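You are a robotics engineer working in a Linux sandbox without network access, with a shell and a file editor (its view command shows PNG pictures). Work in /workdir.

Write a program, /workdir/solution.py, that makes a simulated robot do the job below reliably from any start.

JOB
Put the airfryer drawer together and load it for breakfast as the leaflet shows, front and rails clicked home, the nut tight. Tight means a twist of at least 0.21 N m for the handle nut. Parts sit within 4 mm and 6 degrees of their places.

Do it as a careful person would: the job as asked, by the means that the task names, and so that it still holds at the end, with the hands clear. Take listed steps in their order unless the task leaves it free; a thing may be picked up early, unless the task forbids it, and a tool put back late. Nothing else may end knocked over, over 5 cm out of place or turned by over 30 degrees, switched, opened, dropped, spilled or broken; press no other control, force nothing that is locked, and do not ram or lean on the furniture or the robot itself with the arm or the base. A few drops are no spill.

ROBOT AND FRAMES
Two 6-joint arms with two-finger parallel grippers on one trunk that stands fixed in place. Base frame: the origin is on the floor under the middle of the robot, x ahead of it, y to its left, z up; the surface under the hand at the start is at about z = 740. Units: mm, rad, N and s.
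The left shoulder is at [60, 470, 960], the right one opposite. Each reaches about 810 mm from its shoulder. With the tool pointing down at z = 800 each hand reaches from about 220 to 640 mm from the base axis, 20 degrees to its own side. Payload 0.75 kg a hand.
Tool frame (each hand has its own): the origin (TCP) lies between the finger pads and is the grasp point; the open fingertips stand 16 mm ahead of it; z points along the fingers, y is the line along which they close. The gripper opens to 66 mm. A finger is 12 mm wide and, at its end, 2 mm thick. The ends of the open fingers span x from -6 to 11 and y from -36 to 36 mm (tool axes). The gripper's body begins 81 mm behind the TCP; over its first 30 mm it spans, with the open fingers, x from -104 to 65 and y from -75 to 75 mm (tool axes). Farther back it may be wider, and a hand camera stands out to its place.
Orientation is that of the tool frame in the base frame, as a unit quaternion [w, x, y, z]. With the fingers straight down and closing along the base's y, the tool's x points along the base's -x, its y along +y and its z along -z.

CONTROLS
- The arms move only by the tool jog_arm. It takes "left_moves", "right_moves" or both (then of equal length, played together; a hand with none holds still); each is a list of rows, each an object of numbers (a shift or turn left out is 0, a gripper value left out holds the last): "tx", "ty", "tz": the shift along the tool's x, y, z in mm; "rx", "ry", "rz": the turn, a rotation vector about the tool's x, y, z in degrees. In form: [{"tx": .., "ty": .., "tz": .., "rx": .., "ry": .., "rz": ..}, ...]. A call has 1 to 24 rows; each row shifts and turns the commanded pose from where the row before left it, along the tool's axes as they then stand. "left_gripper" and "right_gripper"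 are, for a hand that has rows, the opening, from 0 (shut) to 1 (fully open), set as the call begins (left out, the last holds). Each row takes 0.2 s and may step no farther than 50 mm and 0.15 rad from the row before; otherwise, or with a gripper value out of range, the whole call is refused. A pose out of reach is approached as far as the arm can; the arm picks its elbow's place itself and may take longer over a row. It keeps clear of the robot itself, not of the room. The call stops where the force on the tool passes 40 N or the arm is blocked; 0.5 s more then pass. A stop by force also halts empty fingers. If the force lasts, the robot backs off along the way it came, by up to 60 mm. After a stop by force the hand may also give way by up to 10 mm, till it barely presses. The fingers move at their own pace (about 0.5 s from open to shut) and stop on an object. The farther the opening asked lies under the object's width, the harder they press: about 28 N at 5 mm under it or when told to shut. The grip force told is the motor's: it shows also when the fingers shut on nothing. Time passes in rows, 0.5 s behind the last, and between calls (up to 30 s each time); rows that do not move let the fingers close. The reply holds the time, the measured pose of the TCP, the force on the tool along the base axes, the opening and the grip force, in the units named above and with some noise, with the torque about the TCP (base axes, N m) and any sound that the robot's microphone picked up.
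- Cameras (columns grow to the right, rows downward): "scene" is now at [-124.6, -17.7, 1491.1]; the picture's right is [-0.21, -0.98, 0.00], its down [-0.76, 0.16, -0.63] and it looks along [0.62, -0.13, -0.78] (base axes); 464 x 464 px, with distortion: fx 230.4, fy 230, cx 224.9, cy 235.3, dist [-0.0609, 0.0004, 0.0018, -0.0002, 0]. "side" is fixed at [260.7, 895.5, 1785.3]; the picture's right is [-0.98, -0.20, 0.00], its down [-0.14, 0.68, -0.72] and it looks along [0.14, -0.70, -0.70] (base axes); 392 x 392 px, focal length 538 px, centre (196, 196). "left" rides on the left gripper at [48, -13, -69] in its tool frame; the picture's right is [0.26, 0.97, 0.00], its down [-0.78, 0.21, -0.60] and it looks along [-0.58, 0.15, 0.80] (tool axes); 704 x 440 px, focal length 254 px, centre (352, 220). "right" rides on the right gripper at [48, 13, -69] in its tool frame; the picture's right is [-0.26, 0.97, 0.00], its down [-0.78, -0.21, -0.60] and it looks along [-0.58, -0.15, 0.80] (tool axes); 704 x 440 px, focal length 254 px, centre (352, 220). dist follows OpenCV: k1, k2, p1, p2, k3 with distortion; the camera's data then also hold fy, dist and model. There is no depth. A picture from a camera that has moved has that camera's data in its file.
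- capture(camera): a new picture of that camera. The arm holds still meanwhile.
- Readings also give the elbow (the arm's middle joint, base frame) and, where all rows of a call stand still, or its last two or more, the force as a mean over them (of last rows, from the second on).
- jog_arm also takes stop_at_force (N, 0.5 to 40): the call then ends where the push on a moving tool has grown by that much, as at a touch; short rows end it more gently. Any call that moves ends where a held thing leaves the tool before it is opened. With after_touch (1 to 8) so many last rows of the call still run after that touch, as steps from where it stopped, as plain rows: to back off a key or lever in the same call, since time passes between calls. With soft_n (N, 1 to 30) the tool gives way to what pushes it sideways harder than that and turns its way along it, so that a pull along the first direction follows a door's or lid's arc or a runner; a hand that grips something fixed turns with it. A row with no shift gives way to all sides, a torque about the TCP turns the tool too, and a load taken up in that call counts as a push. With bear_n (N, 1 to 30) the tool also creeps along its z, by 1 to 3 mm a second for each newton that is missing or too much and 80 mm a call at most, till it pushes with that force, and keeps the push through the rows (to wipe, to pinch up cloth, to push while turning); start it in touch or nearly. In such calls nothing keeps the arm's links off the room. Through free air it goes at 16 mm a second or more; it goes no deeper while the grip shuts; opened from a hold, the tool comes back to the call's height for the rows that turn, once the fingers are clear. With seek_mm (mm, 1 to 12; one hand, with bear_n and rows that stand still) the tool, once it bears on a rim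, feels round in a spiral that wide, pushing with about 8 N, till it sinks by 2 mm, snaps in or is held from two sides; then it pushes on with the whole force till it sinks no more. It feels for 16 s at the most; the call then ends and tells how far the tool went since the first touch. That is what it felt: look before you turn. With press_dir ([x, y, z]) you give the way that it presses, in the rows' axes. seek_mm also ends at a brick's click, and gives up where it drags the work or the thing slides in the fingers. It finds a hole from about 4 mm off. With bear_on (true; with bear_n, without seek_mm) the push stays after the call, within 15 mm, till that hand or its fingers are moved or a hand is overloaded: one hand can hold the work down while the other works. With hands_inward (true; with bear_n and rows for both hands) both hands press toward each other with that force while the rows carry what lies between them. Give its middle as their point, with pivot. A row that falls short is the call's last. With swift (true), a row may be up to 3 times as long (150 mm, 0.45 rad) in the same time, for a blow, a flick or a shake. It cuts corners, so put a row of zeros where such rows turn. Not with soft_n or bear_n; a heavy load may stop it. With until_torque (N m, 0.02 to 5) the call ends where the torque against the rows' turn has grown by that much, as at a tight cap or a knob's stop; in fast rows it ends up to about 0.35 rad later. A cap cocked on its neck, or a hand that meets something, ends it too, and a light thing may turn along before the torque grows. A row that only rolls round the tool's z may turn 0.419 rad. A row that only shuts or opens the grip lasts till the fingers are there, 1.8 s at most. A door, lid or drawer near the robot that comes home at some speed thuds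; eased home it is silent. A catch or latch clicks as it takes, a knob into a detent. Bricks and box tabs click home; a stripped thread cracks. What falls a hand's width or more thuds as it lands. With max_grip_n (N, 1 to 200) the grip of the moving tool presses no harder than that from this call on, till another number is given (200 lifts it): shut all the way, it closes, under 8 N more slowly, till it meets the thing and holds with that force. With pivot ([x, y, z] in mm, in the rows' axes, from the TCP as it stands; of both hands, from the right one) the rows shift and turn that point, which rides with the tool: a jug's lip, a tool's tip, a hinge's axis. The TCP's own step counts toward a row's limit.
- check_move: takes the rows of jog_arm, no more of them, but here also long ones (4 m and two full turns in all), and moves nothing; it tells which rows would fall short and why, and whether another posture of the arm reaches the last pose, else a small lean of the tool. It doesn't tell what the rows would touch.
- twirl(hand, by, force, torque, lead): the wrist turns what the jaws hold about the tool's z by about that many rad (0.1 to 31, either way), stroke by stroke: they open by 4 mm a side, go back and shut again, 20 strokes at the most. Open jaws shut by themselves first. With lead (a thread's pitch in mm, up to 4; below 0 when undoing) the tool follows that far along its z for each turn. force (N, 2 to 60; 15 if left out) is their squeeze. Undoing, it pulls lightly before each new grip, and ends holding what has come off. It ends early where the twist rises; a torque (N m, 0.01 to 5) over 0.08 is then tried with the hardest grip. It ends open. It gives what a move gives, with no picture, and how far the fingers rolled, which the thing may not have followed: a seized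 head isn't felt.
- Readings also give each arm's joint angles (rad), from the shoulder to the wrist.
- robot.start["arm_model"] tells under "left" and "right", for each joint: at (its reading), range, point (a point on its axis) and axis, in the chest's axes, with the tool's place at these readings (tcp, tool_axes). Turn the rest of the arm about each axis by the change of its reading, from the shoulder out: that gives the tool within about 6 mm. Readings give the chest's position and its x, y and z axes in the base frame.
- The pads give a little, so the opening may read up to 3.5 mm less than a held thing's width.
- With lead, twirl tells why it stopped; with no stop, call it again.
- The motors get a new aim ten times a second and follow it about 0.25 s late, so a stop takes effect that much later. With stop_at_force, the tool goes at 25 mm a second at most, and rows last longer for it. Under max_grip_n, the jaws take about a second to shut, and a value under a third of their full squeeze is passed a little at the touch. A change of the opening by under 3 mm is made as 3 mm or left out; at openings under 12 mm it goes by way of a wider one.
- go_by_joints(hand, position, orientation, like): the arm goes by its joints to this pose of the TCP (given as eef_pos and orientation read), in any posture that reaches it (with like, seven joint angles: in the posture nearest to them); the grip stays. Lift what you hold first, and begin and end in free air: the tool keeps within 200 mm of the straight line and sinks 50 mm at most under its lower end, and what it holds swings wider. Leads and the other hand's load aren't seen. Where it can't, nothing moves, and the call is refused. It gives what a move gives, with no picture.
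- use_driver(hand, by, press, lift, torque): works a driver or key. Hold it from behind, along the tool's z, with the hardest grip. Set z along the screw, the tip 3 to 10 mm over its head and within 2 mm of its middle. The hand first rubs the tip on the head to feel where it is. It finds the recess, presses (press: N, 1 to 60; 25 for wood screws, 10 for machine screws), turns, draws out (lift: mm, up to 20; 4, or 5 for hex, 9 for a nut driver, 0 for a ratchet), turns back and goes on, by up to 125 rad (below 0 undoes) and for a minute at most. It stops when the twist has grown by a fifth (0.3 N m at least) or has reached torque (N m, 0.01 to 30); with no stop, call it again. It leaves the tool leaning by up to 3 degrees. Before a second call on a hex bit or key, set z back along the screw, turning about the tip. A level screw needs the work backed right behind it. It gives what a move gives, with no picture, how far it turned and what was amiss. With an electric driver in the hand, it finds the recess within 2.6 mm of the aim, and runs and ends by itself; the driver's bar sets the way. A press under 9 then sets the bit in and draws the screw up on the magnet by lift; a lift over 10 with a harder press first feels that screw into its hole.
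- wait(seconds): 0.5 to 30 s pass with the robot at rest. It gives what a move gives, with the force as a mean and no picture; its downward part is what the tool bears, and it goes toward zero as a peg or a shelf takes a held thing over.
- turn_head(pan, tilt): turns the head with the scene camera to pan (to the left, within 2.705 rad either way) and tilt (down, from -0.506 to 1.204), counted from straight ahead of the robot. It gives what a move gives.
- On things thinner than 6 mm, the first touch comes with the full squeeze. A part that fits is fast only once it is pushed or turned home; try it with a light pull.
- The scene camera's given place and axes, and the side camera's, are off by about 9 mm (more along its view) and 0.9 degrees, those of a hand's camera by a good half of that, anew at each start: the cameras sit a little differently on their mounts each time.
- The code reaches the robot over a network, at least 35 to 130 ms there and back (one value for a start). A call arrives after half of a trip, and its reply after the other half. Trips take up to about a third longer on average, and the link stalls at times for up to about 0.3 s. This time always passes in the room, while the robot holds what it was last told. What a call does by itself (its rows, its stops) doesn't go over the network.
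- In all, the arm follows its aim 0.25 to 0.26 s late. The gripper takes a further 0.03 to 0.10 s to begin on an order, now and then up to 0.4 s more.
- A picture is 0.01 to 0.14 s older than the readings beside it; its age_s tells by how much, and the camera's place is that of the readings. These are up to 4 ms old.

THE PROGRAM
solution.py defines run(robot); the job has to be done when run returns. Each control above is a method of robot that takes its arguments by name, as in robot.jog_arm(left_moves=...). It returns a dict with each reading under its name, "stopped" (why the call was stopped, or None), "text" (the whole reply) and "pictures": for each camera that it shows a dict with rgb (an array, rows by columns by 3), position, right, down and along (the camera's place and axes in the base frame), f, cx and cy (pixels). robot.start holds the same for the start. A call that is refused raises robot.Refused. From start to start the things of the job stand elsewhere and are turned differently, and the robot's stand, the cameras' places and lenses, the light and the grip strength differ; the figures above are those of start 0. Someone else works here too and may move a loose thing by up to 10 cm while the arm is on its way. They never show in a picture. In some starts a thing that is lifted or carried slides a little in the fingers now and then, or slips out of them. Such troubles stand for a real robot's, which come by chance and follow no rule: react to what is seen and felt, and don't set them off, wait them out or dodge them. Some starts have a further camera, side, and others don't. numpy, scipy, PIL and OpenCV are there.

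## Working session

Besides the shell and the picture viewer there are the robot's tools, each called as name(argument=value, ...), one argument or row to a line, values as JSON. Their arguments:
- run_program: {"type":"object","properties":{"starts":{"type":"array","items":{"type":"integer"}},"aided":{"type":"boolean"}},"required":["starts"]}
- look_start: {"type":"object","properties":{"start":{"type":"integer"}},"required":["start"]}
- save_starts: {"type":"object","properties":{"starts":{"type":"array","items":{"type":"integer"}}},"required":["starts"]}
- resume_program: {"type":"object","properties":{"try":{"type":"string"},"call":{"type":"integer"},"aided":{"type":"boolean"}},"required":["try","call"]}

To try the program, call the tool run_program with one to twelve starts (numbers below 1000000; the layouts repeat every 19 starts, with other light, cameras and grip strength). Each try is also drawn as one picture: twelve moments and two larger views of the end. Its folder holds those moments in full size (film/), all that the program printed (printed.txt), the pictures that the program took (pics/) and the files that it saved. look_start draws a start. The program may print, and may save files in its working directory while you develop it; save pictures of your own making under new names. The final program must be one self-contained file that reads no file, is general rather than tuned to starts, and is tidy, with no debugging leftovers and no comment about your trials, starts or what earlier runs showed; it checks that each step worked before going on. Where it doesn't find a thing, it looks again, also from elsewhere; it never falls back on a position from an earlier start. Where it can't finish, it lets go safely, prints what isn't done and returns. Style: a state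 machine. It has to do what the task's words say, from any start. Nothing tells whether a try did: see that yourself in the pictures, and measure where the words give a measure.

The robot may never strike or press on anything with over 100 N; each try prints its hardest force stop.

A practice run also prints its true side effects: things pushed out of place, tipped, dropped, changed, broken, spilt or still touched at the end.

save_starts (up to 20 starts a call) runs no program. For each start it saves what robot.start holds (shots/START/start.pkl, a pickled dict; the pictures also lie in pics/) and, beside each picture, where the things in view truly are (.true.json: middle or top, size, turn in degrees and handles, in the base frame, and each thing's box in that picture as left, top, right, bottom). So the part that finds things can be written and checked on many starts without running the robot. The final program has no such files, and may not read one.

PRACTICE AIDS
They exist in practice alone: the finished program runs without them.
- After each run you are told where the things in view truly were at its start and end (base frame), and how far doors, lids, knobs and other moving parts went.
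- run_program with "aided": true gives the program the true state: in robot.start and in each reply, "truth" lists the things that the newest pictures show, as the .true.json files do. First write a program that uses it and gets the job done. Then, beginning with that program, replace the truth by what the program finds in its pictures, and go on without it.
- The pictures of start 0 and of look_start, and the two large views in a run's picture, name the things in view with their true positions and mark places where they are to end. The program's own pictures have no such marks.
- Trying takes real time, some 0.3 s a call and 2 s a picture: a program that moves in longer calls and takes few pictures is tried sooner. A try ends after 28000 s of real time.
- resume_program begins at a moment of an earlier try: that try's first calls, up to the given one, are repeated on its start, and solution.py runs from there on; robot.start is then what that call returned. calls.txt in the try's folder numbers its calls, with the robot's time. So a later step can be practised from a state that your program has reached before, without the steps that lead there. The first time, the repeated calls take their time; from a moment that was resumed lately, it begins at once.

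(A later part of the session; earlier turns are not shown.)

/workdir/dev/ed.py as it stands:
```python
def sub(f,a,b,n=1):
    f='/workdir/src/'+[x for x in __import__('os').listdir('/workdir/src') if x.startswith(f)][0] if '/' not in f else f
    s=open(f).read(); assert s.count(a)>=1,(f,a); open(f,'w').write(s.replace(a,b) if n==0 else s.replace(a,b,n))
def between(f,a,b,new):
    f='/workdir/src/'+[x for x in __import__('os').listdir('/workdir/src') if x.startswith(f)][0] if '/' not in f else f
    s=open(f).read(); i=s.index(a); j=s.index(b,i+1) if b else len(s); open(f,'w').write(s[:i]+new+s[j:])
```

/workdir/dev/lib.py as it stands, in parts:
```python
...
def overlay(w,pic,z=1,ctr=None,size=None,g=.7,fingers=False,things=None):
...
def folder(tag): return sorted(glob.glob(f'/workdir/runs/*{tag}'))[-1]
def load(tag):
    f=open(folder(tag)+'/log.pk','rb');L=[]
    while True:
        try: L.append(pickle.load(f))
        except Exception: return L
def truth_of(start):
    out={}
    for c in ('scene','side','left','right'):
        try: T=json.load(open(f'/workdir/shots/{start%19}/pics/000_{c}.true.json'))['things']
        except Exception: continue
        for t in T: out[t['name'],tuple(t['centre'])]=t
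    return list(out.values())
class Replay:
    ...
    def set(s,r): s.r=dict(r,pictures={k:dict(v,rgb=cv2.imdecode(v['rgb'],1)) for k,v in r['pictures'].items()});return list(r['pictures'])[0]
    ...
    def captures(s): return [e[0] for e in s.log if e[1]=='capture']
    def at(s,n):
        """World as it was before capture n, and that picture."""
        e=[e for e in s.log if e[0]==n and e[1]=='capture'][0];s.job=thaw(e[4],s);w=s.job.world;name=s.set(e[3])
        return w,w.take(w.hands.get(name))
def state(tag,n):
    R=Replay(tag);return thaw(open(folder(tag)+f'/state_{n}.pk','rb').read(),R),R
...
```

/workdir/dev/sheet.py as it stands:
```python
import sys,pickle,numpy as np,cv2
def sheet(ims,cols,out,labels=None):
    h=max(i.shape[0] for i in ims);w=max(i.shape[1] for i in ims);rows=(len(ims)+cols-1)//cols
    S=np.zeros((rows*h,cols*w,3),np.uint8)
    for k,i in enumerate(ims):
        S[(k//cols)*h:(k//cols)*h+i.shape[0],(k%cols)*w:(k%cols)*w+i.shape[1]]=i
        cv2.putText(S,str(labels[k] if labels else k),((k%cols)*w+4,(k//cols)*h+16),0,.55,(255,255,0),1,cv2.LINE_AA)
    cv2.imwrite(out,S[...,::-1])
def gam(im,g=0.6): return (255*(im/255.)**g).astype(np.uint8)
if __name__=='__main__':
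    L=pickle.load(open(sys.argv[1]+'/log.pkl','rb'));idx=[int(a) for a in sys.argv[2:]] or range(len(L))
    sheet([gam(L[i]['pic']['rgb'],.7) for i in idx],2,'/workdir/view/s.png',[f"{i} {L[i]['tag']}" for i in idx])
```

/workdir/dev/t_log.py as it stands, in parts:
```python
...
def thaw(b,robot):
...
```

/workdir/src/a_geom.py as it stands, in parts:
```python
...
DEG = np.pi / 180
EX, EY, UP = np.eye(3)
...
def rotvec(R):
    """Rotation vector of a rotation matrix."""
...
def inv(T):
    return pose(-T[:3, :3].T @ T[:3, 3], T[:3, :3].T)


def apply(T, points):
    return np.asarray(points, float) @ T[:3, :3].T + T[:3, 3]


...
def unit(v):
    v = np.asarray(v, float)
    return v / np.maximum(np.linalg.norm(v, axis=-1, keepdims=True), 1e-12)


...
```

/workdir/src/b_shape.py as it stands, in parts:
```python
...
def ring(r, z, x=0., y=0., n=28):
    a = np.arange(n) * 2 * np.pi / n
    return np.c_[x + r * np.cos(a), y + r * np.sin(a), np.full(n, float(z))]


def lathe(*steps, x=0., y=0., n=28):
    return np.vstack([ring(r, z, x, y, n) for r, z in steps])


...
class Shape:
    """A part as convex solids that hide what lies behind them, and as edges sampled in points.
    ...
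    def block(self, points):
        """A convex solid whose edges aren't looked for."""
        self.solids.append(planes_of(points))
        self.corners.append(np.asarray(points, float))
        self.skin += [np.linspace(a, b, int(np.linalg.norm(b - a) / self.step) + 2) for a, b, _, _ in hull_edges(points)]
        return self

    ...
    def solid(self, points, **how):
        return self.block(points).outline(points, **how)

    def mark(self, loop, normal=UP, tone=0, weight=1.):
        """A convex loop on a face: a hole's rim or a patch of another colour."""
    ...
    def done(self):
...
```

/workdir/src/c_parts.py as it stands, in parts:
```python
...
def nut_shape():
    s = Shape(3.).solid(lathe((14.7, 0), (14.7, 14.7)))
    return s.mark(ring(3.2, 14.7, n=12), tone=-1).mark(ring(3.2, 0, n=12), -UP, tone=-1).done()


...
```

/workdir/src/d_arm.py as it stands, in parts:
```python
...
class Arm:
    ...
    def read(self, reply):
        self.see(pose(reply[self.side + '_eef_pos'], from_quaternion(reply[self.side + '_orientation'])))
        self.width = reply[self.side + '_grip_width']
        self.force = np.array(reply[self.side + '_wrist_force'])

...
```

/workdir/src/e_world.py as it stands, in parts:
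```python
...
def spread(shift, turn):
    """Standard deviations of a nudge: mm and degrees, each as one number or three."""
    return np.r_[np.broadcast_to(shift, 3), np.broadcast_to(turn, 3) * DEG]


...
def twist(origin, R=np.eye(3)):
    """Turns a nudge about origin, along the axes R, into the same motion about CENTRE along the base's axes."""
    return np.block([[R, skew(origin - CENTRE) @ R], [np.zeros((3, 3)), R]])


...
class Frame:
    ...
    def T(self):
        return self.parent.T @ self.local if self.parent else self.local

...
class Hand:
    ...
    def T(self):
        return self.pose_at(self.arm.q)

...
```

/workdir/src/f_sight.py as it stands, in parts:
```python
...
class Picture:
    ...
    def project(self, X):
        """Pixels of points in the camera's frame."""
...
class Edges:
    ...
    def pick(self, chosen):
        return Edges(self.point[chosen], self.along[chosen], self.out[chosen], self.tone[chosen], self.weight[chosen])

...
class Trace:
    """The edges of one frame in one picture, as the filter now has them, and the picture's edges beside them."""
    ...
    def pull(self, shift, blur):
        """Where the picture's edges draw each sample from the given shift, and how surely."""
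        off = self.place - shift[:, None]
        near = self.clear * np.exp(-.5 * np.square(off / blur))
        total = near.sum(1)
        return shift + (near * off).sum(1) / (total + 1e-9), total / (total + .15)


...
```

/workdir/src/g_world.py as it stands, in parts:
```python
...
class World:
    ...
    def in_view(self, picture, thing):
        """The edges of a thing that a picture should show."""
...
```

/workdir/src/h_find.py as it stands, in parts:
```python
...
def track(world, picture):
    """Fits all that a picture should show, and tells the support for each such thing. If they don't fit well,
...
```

```bash
cd /workdir/dev; for x in 201:280 201:300 201:355 211:289 211:307 211:352 202:222 212:264 208:276; do t=${x%:*}; n=${x#*:}; echo $x $(sed -n "$((n-1)),${n}p" ../runs/028_start$t/calls.txt | awk '{print $2}'); done; cat > /tmp/s9.py <<'E'
from lib import *
for t,ns in((201,(280,300)),(211,(289,352)),(202,(222,)),(212,(264,))):
    R=Replay(f'028_start{t}')
    for e in R.log:
        if any(n-2<=e[0]<=n+1 for n in ns):
            r=e[3];s='right' if 'right_moves' in e[2] else 'left'
            tr={x['name'].split()[-1]:x['centre'] for x in r.get('truth',[]) if x['name'] in('handle nut','drawer front','drawer handle')}
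            print(t,e[0],e[1],r.get(s+'_eef_pos'),r.get(s+'_wrist_force'),r.get(s+'_joint angles',[0]*4)[3],tr if e[1]=='capture' else r['stopped'])
E
PYTHONPATH=.:$PYTHONPATH python3 /tmp/s9.py
```

```text
201:280 559.1 576.8
201:300 597.6 615.1
201:355 701.1 719.0
211:289 570.3 587.7
211:307 611.7 629.7
211:352 696.8 700.8
202:222 468.3 475.5
212:264 516.6 520.3
208:276 560.3 578.1
201 278 capture None None 0 {'handle': [286.0, 42.0, 810.0], 'front': [331.0, 30.0, 800.0], 'nut': [317.0, 32.0, 847.0]}
201 279 jog_arm [324.2, 30.4, 854.2] [0.7, 0.3, 3.8] 0.836 None
201 280 jog_arm [324.4, 31.5, 851.9] [4.6, 11.4, 9.3] 0.845 None
201 281 capture None None 0 {'handle': [286.0, 42.0, 810.0], 'front': [331.0, 30.0, 800.0], 'nut': [318.0, 35.0, 841.0]}
201 298 capture None None 0 {'handle': [286.0, 42.0, 810.0], 'front': [331.0, 30.0, 800.0], 'nut': [317.0, 33.0, 848.0]}
201 299 jog_arm [323.2, 30.0, 852.1] [-7.8, -15.5, 3.6] 0.836 None
201 300 jog_arm [323.1, 31.0, 852.1] [7.2, 16.2, 6.2] 0.887 None
201 301 capture None None 0 {'handle': [286.0, 42.0, 810.0], 'front': [331.0, 30.0, 800.0], 'nut': [316.0, 34.0, 841.0]}
211 287 capture None None 0 {'handle': [273.0, -8.0, 810.0], 'front': [320.0, -11.0, 800.0], 'nut': [306.0, -10.0, 849.0]}
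211 288 jog_arm [310.7, -10.2, 851.5] [1.0, 1.5, 3.1] 1.15 None
211 289 jog_arm [310.4, -9.5, 849.4] [3.6, 8.5, 9.7] 1.152 None
211 290 capture None None 0 {'handle': [273.0, -7.0, 810.0], 'front': [320.0, -11.0, 800.0], 'nut': [305.0, -11.0, 841.0]}
211 350 capture None None 0 {'handle': [273.0, -7.0, 810.0], 'front': [320.0, -10.0, 800.0], 'nut': [306.0, -10.0, 847.0]}
211 351 jog_arm [310.6, -8.4, 850.5] [1.3, 2.4, 2.9] 1.189 None
211 352 jog_arm [311.4, -8.7, 842.6] [-1.1, -1.2, 0.7] 1.211 stopped in row 6 (right hand): it sank and bears again, or is held from two sides; the commanded pose is now the measured one
211 353 capture None None 0 {'handle': [273.0, -7.0, 810.0], 'front': [320.0, -11.0, 800.0], 'nut': [308.0, -10.0, 835.0]}
202 220 capture None None 0 {'handle': [245.0, 13.0, 810.0], 'front': [291.0, 8.0, 800.0], 'nut': [278.0, 10.0, 846.0]}
202 221 jog_arm [285.7, 1.6, 855.6] [-5.8, -9.8, 0.6] 1.138 None
202 222 jog_arm [285.4, -2.4, 848.5] [1.7, 3.7, 0.8] 1.21 stopped in row 6 (right hand): it sank and bears again, or is held from two sides; the commanded pose is now the measured one
202 223 capture None None 0 {'handle': [243.0, 8.0, 810.0], 'front': [290.0, 5.0, 800.0], 'nut': [278.0, 5.0, 835.0]}
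212 262 capture None None 0 {'handle': [470.0, -171.0, 810.0], 'front': [457.0, -126.0, 800.0], 'nut': [460.0, -139.0, 846.0]}
212 263 jog_arm [461.7, -134.0, 854.3] [1.7, 1.1, 3.7] 1.154 None
212 264 jog_arm [460.3, -134.3, 845.9] [-5.0, -4.1, -0.5] 1.164 stopped in row 6 (right hand): it sank and bears again, or is held from two sides; the commanded pose is now the measured one
212 265 capture None None 0 {'handle': [470.0, -171.0, 810.0], 'front': [458.0, -126.0, 800.0], 'nut': [461.0, -137.0, 835.0]}
```

```bash
cd /workdir/dev; export OMP_NUM_THREADS=1 OPENBLAS_NUM_THREADS=1; cat > /tmp/s9.py <<'E'
from lib import *
ims=[];lab=[]
for t,n in((201,278),(201,277),(201,254),(211,287),(211,286),(212,262)):
    R=Replay(f'028_start{t}');n=max(c for c in R.captures() if c<=n);w,p=R.at(n);seen=track(w,p)
    X=apply(inv(p.camera.T),w.nut.middle-[0,0,6]);z=np.clip(150/(30*254/X[2]),1,6)
    ims.append(overlay(w,p,z,p.project(X),(440,360),g=.6,things=[w.nut,w.front,w.handle]));lab.append(f'{t} {n}')
sheet(ims,3,'/workdir/view/s.png',lab)
E
PYTHONPATH=.:$PYTHONPATH python3 /tmp/s9.py
```

```text
(no output)
```

View /workdir/view/s.png

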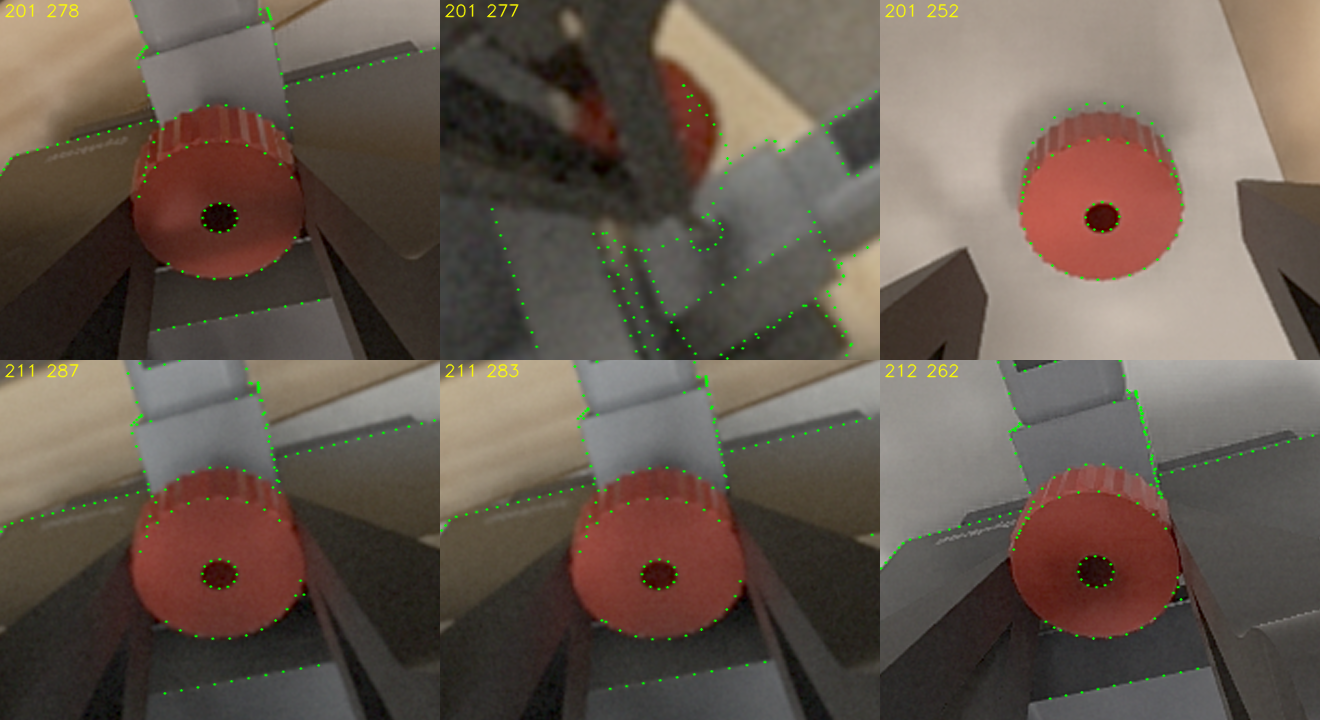

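```bash
cd /workdir/dev; export OMP_NUM_THREADS=1 OPENBLAS_NUM_THREADS=1; cat > /tmp/s9.py <<'E'
from lib import *
S={}
for k in range(19):
    for t in truth_of(k):
        if t['tilt']<1: S.setdefault(t['name'],set()).add(tuple(t['size']))
for k,v in S.items(): print(k,sorted(v)[:4])
ims=[];lab=[]
for t in (202,205,208,210,211,212):
    R=Replay(f'028_start{t}');L=open(folder(f'028_start{t}')+'/trace.txt').read().split('\n')
    i=next(i for i,l in enumerate(L) if '== fetch nut' in l and 'final' in l);ns=[int(l[1:].split(']')[0]) for l in L[i:i+8] if 'look' in l][:2]
    w,p=R.at(ns[1]);seen=track(w,p)
    X=apply(inv(p.camera.T),w.nut.middle);z=np.clip(150/(18*254/X[2]),1,6)
    ims.append(overlay(w,p,z,p.project(X),(400,400),g=.8,things=[w.nut]));lab.append(f'{t} {ns[1]}');print(t,w.nut.T[:3,3],rotvec(w.nut.T[:3,:3])/DEG,X[2])
sheet(ims,3,'/workdir/view/s.png',lab)
E
PYTHONPATH=.:$PYTHONPATH python3 /tmp/s9.py
```

```text
fryer pan [(213.0, 160.0, 83.0)]
drawer handle [(100.0, 28.0, 18.0)]
crisper plate [(176.0, 146.0, 50.0)]
teal egg mould [(48.0, 47.0, 40.0)]
orange egg mould [(48.0, 47.0, 40.0)]
drawer front [(48.0, 170.0, 84.0)]
handle nut [(29.0, 29.0, 15.0)]
notched rail [(160.0, 11.0, 26.0)]
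white kitchen board [(900.0, 330.0, 31.0)]
202 [ 320.94 -172.46  748.22] [   0.52    0.62 -133.79] 114.33990545163704
205 [ 383.71 -219.76  747.87] [-0.14 -0.19 30.14] 122.84960609341476
208 [ 336.48 -136.65  747.75] [   0.27    0.46 -122.16] 114.57408799446375
210 [ 376.06 -217.9   748.27] [   0.45    0.43 -135.36] 115.1066966692108
211 [ 342.44 -292.43  747.65] [   3.64    0.23 -151.95] 118.52799547430891
212 [ 372.14 -270.47  747.92] [   0.78   -0.14 -149.97] 112.78537467372945
```

View /workdir/view/s.png

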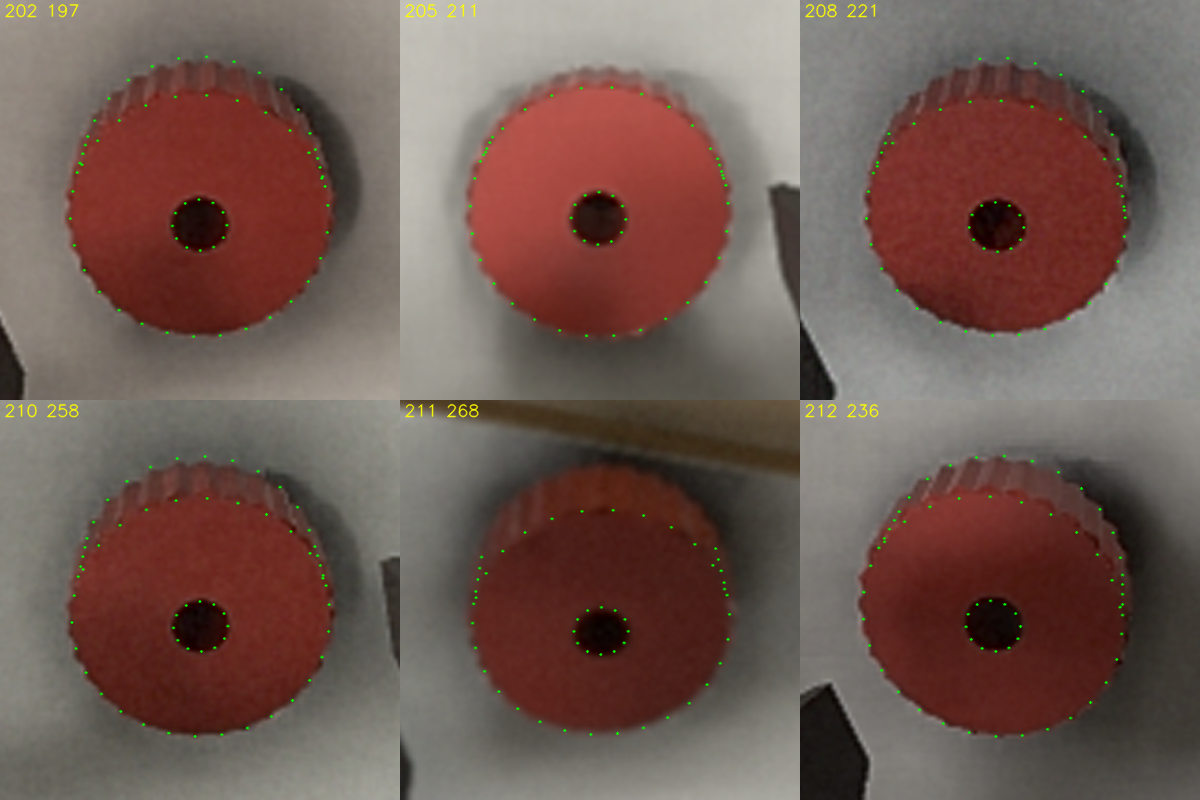

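```bash
cd /workdir/dev; export OMP_NUM_THREADS=1 OPENBLAS_NUM_THREADS=1; cat ../src/b_shape.py | sed -n 1,100p; cat > /tmp/s9.py <<'E'
from lib import *
def resid(w,p,thing,e,reach=4):
    tr=Trace(p,thing,e,reach);s=np.zeros(len(e))
    for b in(2,1.4,1): s,sure=tr.pull(s,b)
    return tr,s,sure
for t in (201,202,203,205,208,210,212):
    R=Replay(f'028_start{t}');L=open(folder(f'028_start{t}')+'/trace.txt').read().split('\n')
    i=next(i for i,l in enumerate(L) if '== fetch nut' in l and 'final' in l);ns=[int(l[1:].split(']')[0]) for l in L[i:i+8] if 'look' in l][:2]
    for n in ns:
        w,p=R.at(n);seen=track(w,p);e=w.in_view(p,w.nut);low=e.pick(e.point[:,2]<.1);top=e.pick((e.point[:,2]>14)&(np.hypot(*e.point[:,:2].T)>10));hole=e.pick(np.hypot(*e.point[:,:2].T)<5)
        if not len(low): continue
        tr,s,sure=resid(w,p,w.nut,low,6);dz=s/tr.J[:,2];ok=(np.abs(tr.J[:,2])>.3)&(sure>.5)
        out=[]
        for g in(top,hole):
            tr2,s2,su=resid(w,p,w.nut,g);rad=unit(g.point*[1,1,0])@w.nut.T[:3,:3].T;out.append(np.median(s2/np.sum(tr2.J[:,:3]*rad,1)))
        print(t,n,'bottom',np.round(np.median(dz[ok]),1) if ok.any() else None,ok.sum(),'slope',np.abs(tr.J[:,2]).max().round(2),'dr',np.round(out,2),'z',w.nut.T[2,3].round(1))
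E
PYTHONPATH=.:$PYTHONPATH python3 /tmp/s9.py
```

```text
# ---------------------------------------------------------------- shapes

def box(x0, x1, y0, y1, z0, z1):
    return np.array(list(itertools.product((x0, x1), (y0, y1), (z0, z1))), float)


def ring(r, z, x=0., y=0., n=28):
    a = np.arange(n) * 2 * np.pi / n
    return np.c_[x + r * np.cos(a), y + r * np.sin(a), np.full(n, float(z))]


def lathe(*steps, x=0., y=0., n=28):
    return np.vstack([ring(r, z, x, y, n) for r, z in steps])


def round_rectangle(a, b, r, z, n=5):
    t = np.linspace(0, np.pi / 2, n)
    return np.vstack([np.c_[sx * (a - r) + r * np.cos(t + k * np.pi / 2), sy * (b - r) + r * np.sin(t + k * np.pi / 2),
                            np.full(n, float(z))] for k, (sx, sy) in enumerate(((1, 1), (-1, 1), (-1, -1), (1, -1)))])


def rectangle(x0, x1, y0, y1, z):
    return np.array([(x0, y0, z), (x1, y0, z), (x1, y1, z), (x0, y1, z)], float)


def planes_of(points):
    eq = ConvexHull(points).equations
    return eq[np.unique(np.round(eq, 4), axis=0, return_index=True)[1]]


def hull_edges(points):
    """The edges of a convex solid: two ends and the normals of two faces."""
    points = np.asarray(points, float)
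    hull = ConvexHull(points)
    for f, (corners, beside) in enumerate(zip(hull.simplices, hull.neighbors)):
        for k, g in enumerate(beside):
            n1, n2 = hull.equations[f, :3], hull.equations[g, :3]
            if g > f and n1 @ n2 < .99999:
                yield (*points[np.sort(np.delete(corners, k))], n1, n2)


class Shape:
    """A part as convex solids that hide what lies behind them, and as edges sampled in points.

    Each sample has the normals of its two faces, and a tone: -1 where the part is darker than what
    lies beyond the edge, 1 where it is lighter, 0 where either may be."""

    def __init__(self, step=3.):
        self.step, self.solids, self.corners, self.skin, self.rows, self.views = step, [], [], [], [], {}

    def _sample(self, a, b, n1, n2, sharp, tone, weight):
        length = np.linalg.norm(b - a)
        n = max(1, int(round(length / self.step)))
        for k in range(n):
            self.rows.append(np.r_[a + (b - a) * (k + .5) / n, (b - a) / length, n1, n2, sharp, tone, weight, length / n])

    def block(self, points):
        """A convex solid whose edges aren't looked for."""
        self.solids.append(planes_of(points))
        self.corners.append(np.asarray(points, float))
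        self.skin += [np.linspace(a, b, int(np.linalg.norm(b - a) / self.step) + 2) for a, b, _, _ in hull_edges(points)]
        return self

    def outline(self, points, tone=0, crease=.5, weight=1., seam=None):
        """The edges of a convex solid that hides nothing, but for those at the height of a seam."""
        for a, b, n1, n2 in hull_edges(points):
            if not a[2] == b[2] == seam:
                self._sample(a, b, n1, n2, crease * (n1 @ n2 < .6), tone, weight)
        return self

    def solid(self, points, **how):
        return self.block(points).outline(points, **how)

    def mark(self, loop, normal=UP, tone=0, weight=1.):
        """A convex loop on a face: a hole's rim or a patch of another colour."""
        loop, normal = np.asarray(loop, float), np.asarray(normal, float)
        for a, b in zip(loop, np.roll(loop, -1, 0)):
            out = unit(np.cross(b - a, normal))
            out *= np.sign(out @ (a - loop.mean(0)))
            self._sample(a, b, normal, out, -1, tone, weight)
        return self

    def done(self):
        rows = np.array(self.rows).reshape(-1, 16)
        buried = np.zeros(len(rows), bool)
        for eq in self.solids:
            for own, other in ((rows[:, 6:9], rows[:, 9:12]), (rows[:, 9:12], rows[:, 6:9])):
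                beyond = rows[:, :3] + .6 * unit(other - own * np.sum(own * other, 1, keepdims=True)) - .03 * own
                depth = (beyond @ eq[:, :3].T + eq[:, 3]).max(1)
                flush = (depth < 0) & (((beyond + .15 * own) @ eq[:, :3].T + eq[:, 3]).max(1) > 0)
                buried |= flush & (rows[:, 12] >= 0)
            buried |= (rows[:, :3] @ eq[:, :3].T + eq[:, 3]).max(1) < -.1
        rows = rows[~buried]
        self.point, self.along, self.n1, self.n2 = (rows[:, k:k + 3] for k in (0, 3, 6, 9))
        self.sharp, self.tone, self.weight, self.length = rows[:, 12:].T
        self.balls = [(c.mean(0), np.linalg.norm(c - c.mean(0), axis=1).max()) for c in self.corners]
        self.all, skin = np.vstack(self.corners), np.vstack(self.skin)
        self.skin = skin[np.unique(np.round(skin / (.6 * self.step)), axis=0, return_index=True)[1]]
        self.low, self.high = self.all.min(0), self.all.max(0)
        self.centre, self.half = (self.low + self.high) / 2, (self.high - self.low) / 2
201 250 bottom 2.9 8 slope 0.62 dr [ 0.09 -0.02] z 748.0
201 252 bottom 3.5 10 slope 1.04 dr [0.17 0.03] z 748.4
202 195 bottom 2.1 3 slope 0.33 dr [0.43 0.09] z 748.2
202 197 bottom 1.7 8 slope 0.64 dr [0.28 0.13] z 748.2
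203 319 bottom 1.8 6 slope 0.42 dr [ 0.04 -0.3 ] z 748.4
203 321 bottom 2.3 8 slope 0.8 dr [0.49 0.02] z 748.5
208 219 bottom 1.7 6 slope 0.39 dr [ 0.4  -0.01] z 747.8
208 221 bottom 2.3 6 slope 0.71 dr [0.02 0.05] z 747.8
210 256 bottom None 0 slope 0.29 dr [0.38 0.01] z 748.3
210 258 bottom 1.9 8 slope 0.69 dr [0.31 0.07] z 748.3
212 234 bottom 1.1 6 slope 0.42 dr [0.49 0.04] z 748.0
212 236 bottom 0.8 9 slope 0.72 dr [0.26 0.07] z 747.9
```

```bash
cd /workdir/dev; sed -n '/^def track/,/^def /p' ../src/h_find.py; sed -n '/^def regain/,/^def /p' ../src/h_find.py;  sed -n '/^def resting_doubt/,/^def /p' ../src/h_find.py; sed -n '/^def at_rest/,/^def /p' ../src/*.py; grep -n "^def \|^class " ../src/h_find.py ../src/k_plan.py
```

```text
def track(world, picture):
    """Fits all that a picture should show, and tells the support for each such thing. If they don't fit well,
    it tries what comes of doubting the camera's place."""
    known, results = world.known, []
    before = known.x.copy(), known.P.copy()
    for doubted in (False, True):
        if doubted:
            known.x, known.P = before
            known.loosen(picture.camera.parent.drift, spread(7., 1.5))
        seen = register(world, picture)
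        loose = [sighting for thing, sighting in seen.items() if not thing.carried]
        evidence, amount = sum(each.evidence for each in loose), sum(each.amount for each in loose)
        results.append((evidence - doubted * (4 + .03 * amount), known.x, known.P, seen))
        if evidence >= .27 * amount or picture.camera.parent is None:
            break
    _, known.x, known.P, seen = max(results, key=lambda result: result[0])
    return seen


def register(world, picture):
def regain(world, picture, part, sigma):
    """Seeks a part that may have shifted by sigma, and keeps the new fit if it is the better one. Tells its support."""
    known, edges = world.known, world.in_view(picture, part)
    if edges.weight.sum() < 6:
        return 0.
    before, old = (known.x.copy(), known.P.copy()), support_of(picture, part, edges)
    part.loosen(sigma)
    acquire(world, picture, {part: edges})
    edges = world.in_view(picture, part)
    new = fit(known, picture, {part: edges}, doubt=1.5)[part] if edges.weight.sum() > 6 else 0.
    if new < old + .07:
        known.x, known.P = before
    return max(old, new)


def support_of(picture, frame, edges):
def resting_doubt(world, thing, T):
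    """How unsure a part's pose is that was just seen or put there; near the board's edge it may be tilted."""
    corners = apply(inv(world.board.T) @ T, thing.shape.all)
    beyond = np.max(np.abs(corners[:, :2]) - BOARD_HALF, 1)
    if beyond.min() < 8 and beyond.max() > -3:
        return spread((4, 4, 2), (*[min(8, 300 / thing.shape.radius)] * 2, 4))
    return spread((4, 4, .3), (.5, .5, 4))


def rate(picture, kind, poses, blur):
def at_rest(world, part):
    """The pose in which a part comes to stand that is let go upright."""
    x, y, _ = part.middle[:, None]
    return on_top(world, part.kind, part.kind.rests[0][0], x, y, np.array([yaw_of(part.T)]))[0]


def resting_doubt(world, thing, T):
../src/h_find.py:7:def nudged(poses, d):
../src/h_find.py:15:def distinct(points, scores, apart, most):
../src/h_find.py:24:def best_fit(known, picture, edges, starts, doubt):
../src/h_find.py:35:def acquire(world, picture, edges):
../src/h_find.py:50:def regain(world, picture, part, sigma):
../src/h_find.py:65:def support_of(picture, frame, edges):
../src/h_find.py:69:def track(world, picture):
../src/h_find.py:88:def register(world, picture):
../src/h_find.py:104:def settle_on(known, picture, edges, doubt, start=None):
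../src/h_find.py:117:class Sighting:
../src/h_find.py:124:def on_top(world, kind, rest, x, y, yaw):
../src/h_find.py:147:def at_rest(world, part):
../src/h_find.py:153:def resting_doubt(world, thing, T):
../src/h_find.py:162:def rate(picture, kind, poses, blur):
../src/h_find.py:178:def coloured(picture, thing, poses):
../src/h_find.py:188:def candidates(world, picture, thing, centre, radius):
../src/h_find.py:221:def try_poses(world, picture, thing, poses, least=FAIR, doubt=resting_doubt, parent=None, plain=.55):
../src/h_find.py:243:def find(world, picture, thing, centre, radius, least=FAIR):
../src/h_find.py:255:def blind_spots(world, picture, but):
../src/h_find.py:271:def take_white(world, picture):
../src/h_find.py:283:def weigh_ends(world, picture, part):
../src/h_find.py:302:def find_board(world, picture):
../src/h_find.py:319:def take_stock(world, picture, parts):
../src/k_plan.py:7:class Plan:
../src/k_plan.py:15:def cheapest(*plans):
../src/k_plan.py:19:def in_order(costs, most):
../src/k_plan.py:25:def efforts(hand, grasps, poses, rise):
../src/k_plan.py:35:def try_seats(world):
../src/k_plan.py:47:def seating_efforts(hand, part, seats, most=np.inf):
../src/k_plan.py:55:def tightness(world, hand, part, T, grasp, width, near):
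../src/k_plan.py:66:def neighbours(world, part):
../src/k_plan.py:70:def takes(world, part, hand):
../src/k_plan.py:84:def plan_direct(world, part, starts, targets, ends):
../src/k_plan.py:98:def meetings(part):
../src/k_plan.py:104:def plan_handover(world, part, starts, targets, ends):
../src/k_plan.py:130:def plan_way(world, part, starts, targets, ends):
../src/k_plan.py:137:def ground(corners, step=12.):
../src/k_plan.py:145:def grounds(world, but):
../src/k_plan.py:153:def ground_gaps(corners, poses, points):
../src/k_plan.py:163:def free_spots(world, part, reserved):
../src/k_plan.py:178:def plan_aside(world, part, starts, seatings, reserved):
../src/k_plan.py:191:def plan_clearing(world, part, way):
../src/k_plan.py:199:def plan_fitting(world, part):
../src/k_plan.py:221:def drawer_ground(T):
../src/k_plan.py:225:def nut_grips(seat):
../src/k_plan.py:230:def station_costs(world, poses):
../src/k_plan.py:249:def plan_drag(world, fixed):
../src/k_plan.py:296:def plan_pull(world, way):
```

```bash
cd /workdir/dev; export OMP_NUM_THREADS=1 OPENBLAS_NUM_THREADS=1; cat > /tmp/e1.py <<'E'
from ed import *
sub('c_',"""    s = Shape(3.).solid(lathe((14.7, 0), (14.7, 14.7)))
    return s.mark(ring(3.2, 14.7, n=12), tone=-1).mark(ring(3.2, 0, n=12), -UP, tone=-1).done()""","""    s = Shape(3.).solid(lathe((14.8, 3), (14.8, 15))).block(lathe((7, 0), (7, 3), n=12))
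    return s.mark(ring(3.2, 15, n=12), tone=-1).mark(ring(3.2, 0, n=12), -UP, tone=-1).done()""")
E
PYTHONPATH=.:$PYTHONPATH python3 /tmp/e1.py
cat > resid.py <<'E'
"""resid.py k tags... : collects edge residuals -> /tmp/resid_k.pk"""
from lib import *
out=[]
for tag in sys.argv[2:]:
    R=Replay(tag);C=R.captures();last=-9
    for n in C[12:]:
        if n-last<3: continue
        e=[e for e in R.log if e[0]==n][0]
        if e[2]['camera']=='scene': continue
        job=thaw(e[4],R)
        if job.state.__name__=='tighten' and n-last<40: continue
        last=n;w,p=R.at(n);seen=track(w,p)
        for t,v in seen.items():
            if t is w.board or v.share<.6 or v.amount<20: continue
            E=w.in_view(p,t);tr=Trace(p,t,E,4);s=np.zeros(len(E))
            for b in(1.6,1.2,.9): s,sure=tr.pull(s,b)
            J=tr.J@twist(t.T[:3,3],t.T[:3,:3])
            out.append(dict(tag=tag,n=n,name=t.kind.name,point=E.point,along=E.along,out=E.out,w=E.weight*sure,sure=sure,s=s,J=J,held=t.carried,own=t.parent is p.camera.parent,dist=np.linalg.norm(t.middle-p.camera.T[:3,3])))
pickle.dump(out,open(f'/tmp/resid_{sys.argv[1]}.pk','wb'));print(len(out))
E
time (python3 resid.py 0 028_start201 028_start203 028_start205 028_start210 028_start212 & python3 resid.py 1 028_start202 028_start204 028_start208 028_start211 028_start207; wait)
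```

```text
1854
1999
real	4m56.260s
user	9m10.273s
sys	0m14.547s
```

```bash
cd /workdir/dev; export OMP_NUM_THREADS=1 OPENBLAS_NUM_THREADS=1; cat > resid2.py <<'E'
"""resid2.py part... : bundle of per-edge offsets"""
from lib import *
D=[d for k in(0,1) for d in pickle.load(open(f'/tmp/resid_{k}.pk','rb'))]
def key(name,p,a):
    """group name and the directions of its offsets"""
    rad=lambda c:unit((p-np.r_[c,0])*[1,1,0])
    if name=='front' and np.hypot(p[0]-26.4,p[1])<3.3 and p[2]>44.5: return ('stud top',),[EX,EY,UP] if 0 else [EX,EY,UP*(p[2]>73.9),rad((26.4,0))]
    if name=='handle' and np.hypot(*p[:2])<4: return ('hole',round(p[2])),[EX,EY,UP,rad((0,0))]
    if name in('nut','mould'): return (('ring',round(p[2]),round(np.hypot(*p[:2]))) if abs(a[2])<.5 else ('side',bool(p[2]>20))),[rad((0,0)),UP]
    if name=='plate' and abs(p[2]-15)<.1 and np.hypot(abs(p[0])-45,abs(p[1])-36)<22.2: c=np.sign(p[:2])*[45,36];return ('holes',),[EX*np.sign(p[0]),EY*np.sign(p[1]),UP,rad(c)]
    if name=='spit': r=np.hypot(p[0],p[2]);return ('spit',round(r/3),'side' if abs(a[1])>.9 and r<4 or abs(p[1])<48 else int(round(p[1]/6)*6)),[unit(p*[1,0,1]),EY]
    k=np.argmax(np.abs(a))
    if abs(a[k])<.999: return ('curved',),[EX*0]
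    o=[i for i in range(3) if i!=k];sym={'pan':[1],'front':[1],'handle':[1],'plate':[0,1],'rail':[0,1]}[name]
    return ('xyz'[k],*[round(abs(p[i]) if i in sym else p[i],1) for i in o]),[np.eye(3)[i]*(np.sign(p[i]) if i in sym else 1) for i in o]
for name in sys.argv[1:]:
    X=[d for d in D if d['name']==name and d['dist']<330];idx={};N=600;H=np.zeros((N,N));b=np.zeros(N);cnt={};sup={}
    for d in X:
        A=np.zeros((len(d['s']),N))
        for i,(p,a) in enumerate(zip(d['point'],d['along'])):
            k,dirs=key(name,p,a)
            if k not in idx: idx[k]=(sum(v[1] for v in idx.values()),len(dirs))
            o,m=idx[k];A[i,o:o+m]=np.array(dirs)@d['J'][i,:3];cnt[k]=cnt.get(k,0)+d['w'][i];sup.setdefault(k,[]).append(d['sure'][i])
        w=d['w']/(1+d['w'].sum()/60);J=d['J'];P=np.diag(spread(1.2,1.)**-2.);Hp=np.linalg.inv(J.T@(J*w[:,None])+P)
        AW=A.T*w;C=AW@J;H+=AW@A-C@Hp@C.T;b+=AW@d['s']-C@Hp@(J.T@(w*d['s']))
    S=np.linalg.inv(H+np.eye(N)*len(X)/60);x=S@b;print('==',name,len(X))
    for k,(o,m) in sorted(idx.items(),key=lambda kv:-cnt[kv[0]]):
        if cnt[k]/len(X)>.25: print('  ',*k,f'w{cnt[k]/len(X):.1f} sup{np.mean(sup[k]):.2f}',np.round(x[o:o+m],2))
E
python3 resid2.py front handle nut pan
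```

```text
== front 348
   y -9.8 84.0 w9.6 sup0.82 [-0.06 -0.2 ]
   y 9.8 84.0 w9.3 sup0.83 [-0.09 -0.08]
   z 9.8 85.0 w5.7 sup0.84 [-0.11 -0.13]
   y 9.8 0.0 w4.9 sup0.76 [-0.24 -0.71]
   y 10.0 79.0 w3.3 sup0.86 [-0.01  0.15]
   y 10.0 72.0 w2.9 sup0.86 [ 0.02 -0.25]
   z -9.8 85.0 w2.7 sup0.81 [0.11 0.03]
   y -9.8 0.0 w2.6 sup0.80 [ 0.02 -0.25]
   x 85.0 84.0 w1.7 sup0.81 [ 0.   -0.09]
   stud top w1.5 sup0.84 [ 0.01 -0.05  0.21 -0.15]
   x 13.5 22.5 w1.2 sup0.79 [-0.11 -0.13]
   x 13.5 44.0 w0.9 sup0.84 [0.06 0.33]
   y 37.5 44.0 w0.9 sup0.84 [ 0.12 -0.62]
   z 37.5 13.5 w0.4 sup0.83 [-0.08 -0.3 ]
   z 10.0 80.0 w0.3 sup0.84 [0.42 0.13]
   curved w0.3 sup0.83 [0.]
   x 85.0 0.0 w0.3 sup0.79 [0.25 0.43]
== handle 266
   x 8.0 18.0 w13.1 sup0.86 [-0.07 -0.04]
   x 14.0 17.8 w5.8 sup0.79 [-0.03 -0.28]
   x 12.2 12.8 w5.1 sup0.81 [0.17 0.39]
   x 11.5 15.3 w3.9 sup0.81 [ 0.46 -0.69]
   x 12.2 5.0 w2.7 sup0.80 [0.04 0.62]
   y 30.7 18.0 w2.7 sup0.86 [ 0.11 -0.09]
   x 14.0 0.0 w2.2 sup0.73 [-0.09  0.  ]
   y -14.0 17.8 w1.9 sup0.77 [-0.16 -0.05]
   hole 18 w1.7 sup0.81 [ 0.5  -0.11 -0.22  0.  ]
   y 78.7 18.0 w1.3 sup0.86 [ 0.05 -0.09]
   curved w1.1 sup0.78 [0.]
   y 20.7 17.8 w1.1 sup0.78 [ 0.02 -0.17]
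   x 11.5 2.5 w1.1 sup0.77 [ 0.28 -0.  ]
   x 9.7 17.1 w0.9 sup0.84 [-1.    0.29]
   z 20.7 14.0 w0.9 sup0.79 [-0.11 -0.15]
   z -14.0 14.0 w0.7 sup0.71 [-0.29 -0.11]
   y 84.5 16.3 w0.5 sup0.83 [-0.25 -0.2 ]
   x 9.7 0.7 w0.4 sup0.84 [-0.01 -0.13]
   y -14.0 0.0 w0.3 sup0.80 [-0.17 -0.09]
   y 86.0 13.1 w0.3 sup0.73 [-0.29  0.3 ]
   y 20.7 0.0 w0.3 sup0.81 [-0.05  0.04]
== nut 149
   ring 15 15 w14.7 sup0.83 [ 0.14 -0.33]
   ring 3 15 w7.9 sup0.84 [0.34 1.18]
   ring 15 3 w5.1 sup0.86 [0.07 0.04]
   side False w1.8 sup0.84 [0.27 0.  ]
== pan 419
   x 80.0 77.6 w11.9 sup0.84 [-0.16  0.18]
   y -95.0 77.6 w5.8 sup0.85 [0.03 0.11]
   y 95.0 77.6 w5.0 sup0.78 [-0.31  0.22]
   x 80.0 7.0 w2.4 sup0.76 [-0.29 -2.02]
   curved w2.3 sup0.81 [0.]
   y 118.0 0.0 w1.7 sup0.82 [0.48 0.29]
   y 118.0 9.8 w1.6 sup0.81 [0.12 0.06]
   y -95.0 7.0 w1.2 sup0.79 [ 0.22 -0.39]
   z -91.6 76.6 w0.5 sup0.86 [ 0.05 -0.08]
   z 95.0 68.5 w0.4 sup0.83 [-0.13  0.23]
   z -95.0 68.5 w0.4 sup0.84 [0.11 0.12]
   z -83.5 80.0 w0.4 sup0.83 [-0.02 -0.06]
   y 105.5 35.4 w0.3 sup0.86 [-0.03  0.07]
   z 94.1 72.9 w0.3 sup0.75 [0.12 0.21]
   z 91.6 76.6 w0.3 sup0.78 [0.08 0.08]
   z 118.0 62.0 w0.3 sup0.82 [0.18 0.1 ]
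   y 109.5 35.4 w0.3 sup0.86 [0.04 0.2 ]
   y 109.5 9.8 w0.3 sup0.79 [-0.22  0.21]
```

```bash
cd /workdir/dev; export OMP_NUM_THREADS=1 OPENBLAS_NUM_THREADS=1; python3 resid2.py plate mould rail spit
```

```text
== plate 350
   holes w25.1 sup0.84 [ 0.05  0.15 -0.15 -0.2 ]
   x 73.0 15.0 w13.0 sup0.85 [ 0.17 -0.17]
   y 88.0 15.0 w11.3 sup0.84 [ 0.09 -0.18]
   z 3.9 14.6 w4.0 sup0.79 [ 0.26 -0.36]
   y 88.0 12.0 w3.7 sup0.84 [-0.12 -0.29]
   y 3.9 50.0 w3.1 sup0.76 [ 0.01 -0.31]
   x 73.0 12.0 w2.4 sup0.85 [-0.07 -0.2 ]
   y 3.9 15.0 w1.8 sup0.85 [0.53 0.82]
   x 14.6 50.0 w0.9 sup0.75 [-0.16 -0.65]
   x 14.6 15.0 w0.6 sup0.86 [-0.2   0.81]
== mould 700
   ring 40 21 w13.0 sup0.76 [0.26 0.15]
   ring 40 24 w13.0 sup0.84 [ 0.13 -0.22]
   ring 0 19 w3.5 sup0.81 [0.31 0.53]
   side True w2.9 sup0.84 [ 0.07 -0.01]
   side False w1.7 sup0.83 [ 0.08 -0.  ]
== rail 439
   x 5.5 16.0 w15.1 sup0.85 [-0.26 -0.12]
   x 1.9 26.0 w13.3 sup0.84 [ 0.03 -0.2 ]
   x 1.9 16.0 w10.8 sup0.82 [-0.13 -0.47]
   x 5.5 0.0 w9.4 sup0.79 [-0.15  0.07]
   curved w5.2 sup0.83 [0.]
   z 80.0 5.5 w1.4 sup0.81 [-0.03 -0.25]
   z 80.0 1.9 w1.0 sup0.83 [0.08 0.03]
   z 23.0 1.9 w0.8 sup0.81 [-0.12 -0.03]
   z 17.0 1.9 w0.8 sup0.81 [0.16 0.01]
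   z 63.0 1.9 w0.6 sup0.82 [-0.02 -0.  ]
   z 57.0 1.9 w0.6 sup0.80 [ 0.2  -0.03]
   y 80.0 16.0 w0.4 sup0.84 [-0.17 -0.26]
   y 23.0 16.0 w0.3 sup0.81 [ 0.04 -0.32]
   y 80.0 26.0 w0.3 sup0.83 [ 0.08 -0.2 ]
   y 17.0 16.0 w0.3 sup0.82 [ 0.17 -0.09]
== spit 309
   spit 4 side w15.5 sup0.85 [-0.04 -0.  ]
   spit 0 side w6.6 sup0.84 [-0. -0.]
   spit 1 side w1.7 sup0.85 [0.24 0.  ]
   spit 3 48 w0.7 sup0.84 [0.23 0.13]
   spit 3 -54 w0.7 sup0.84 [0.31 0.28]
   spit 1 -108 w0.7 sup0.84 [0.15 0.02]
   spit 4 48 w0.6 sup0.85 [-0.2   0.52]
   spit 1 -90 w0.6 sup0.85 [0.17 0.03]
   spit 2 54 w0.6 sup0.85 [-0.08 -0.12]
   spit 4 -48 w0.6 sup0.85 [-0.19 -0.51]
   spit 3 -48 w0.6 sup0.84 [ 0.28 -0.15]
   spit 3 54 w0.4 sup0.85 [ 0.09 -0.21]
   spit 1 54 w0.4 sup0.84 [-0.28 -0.21]
```

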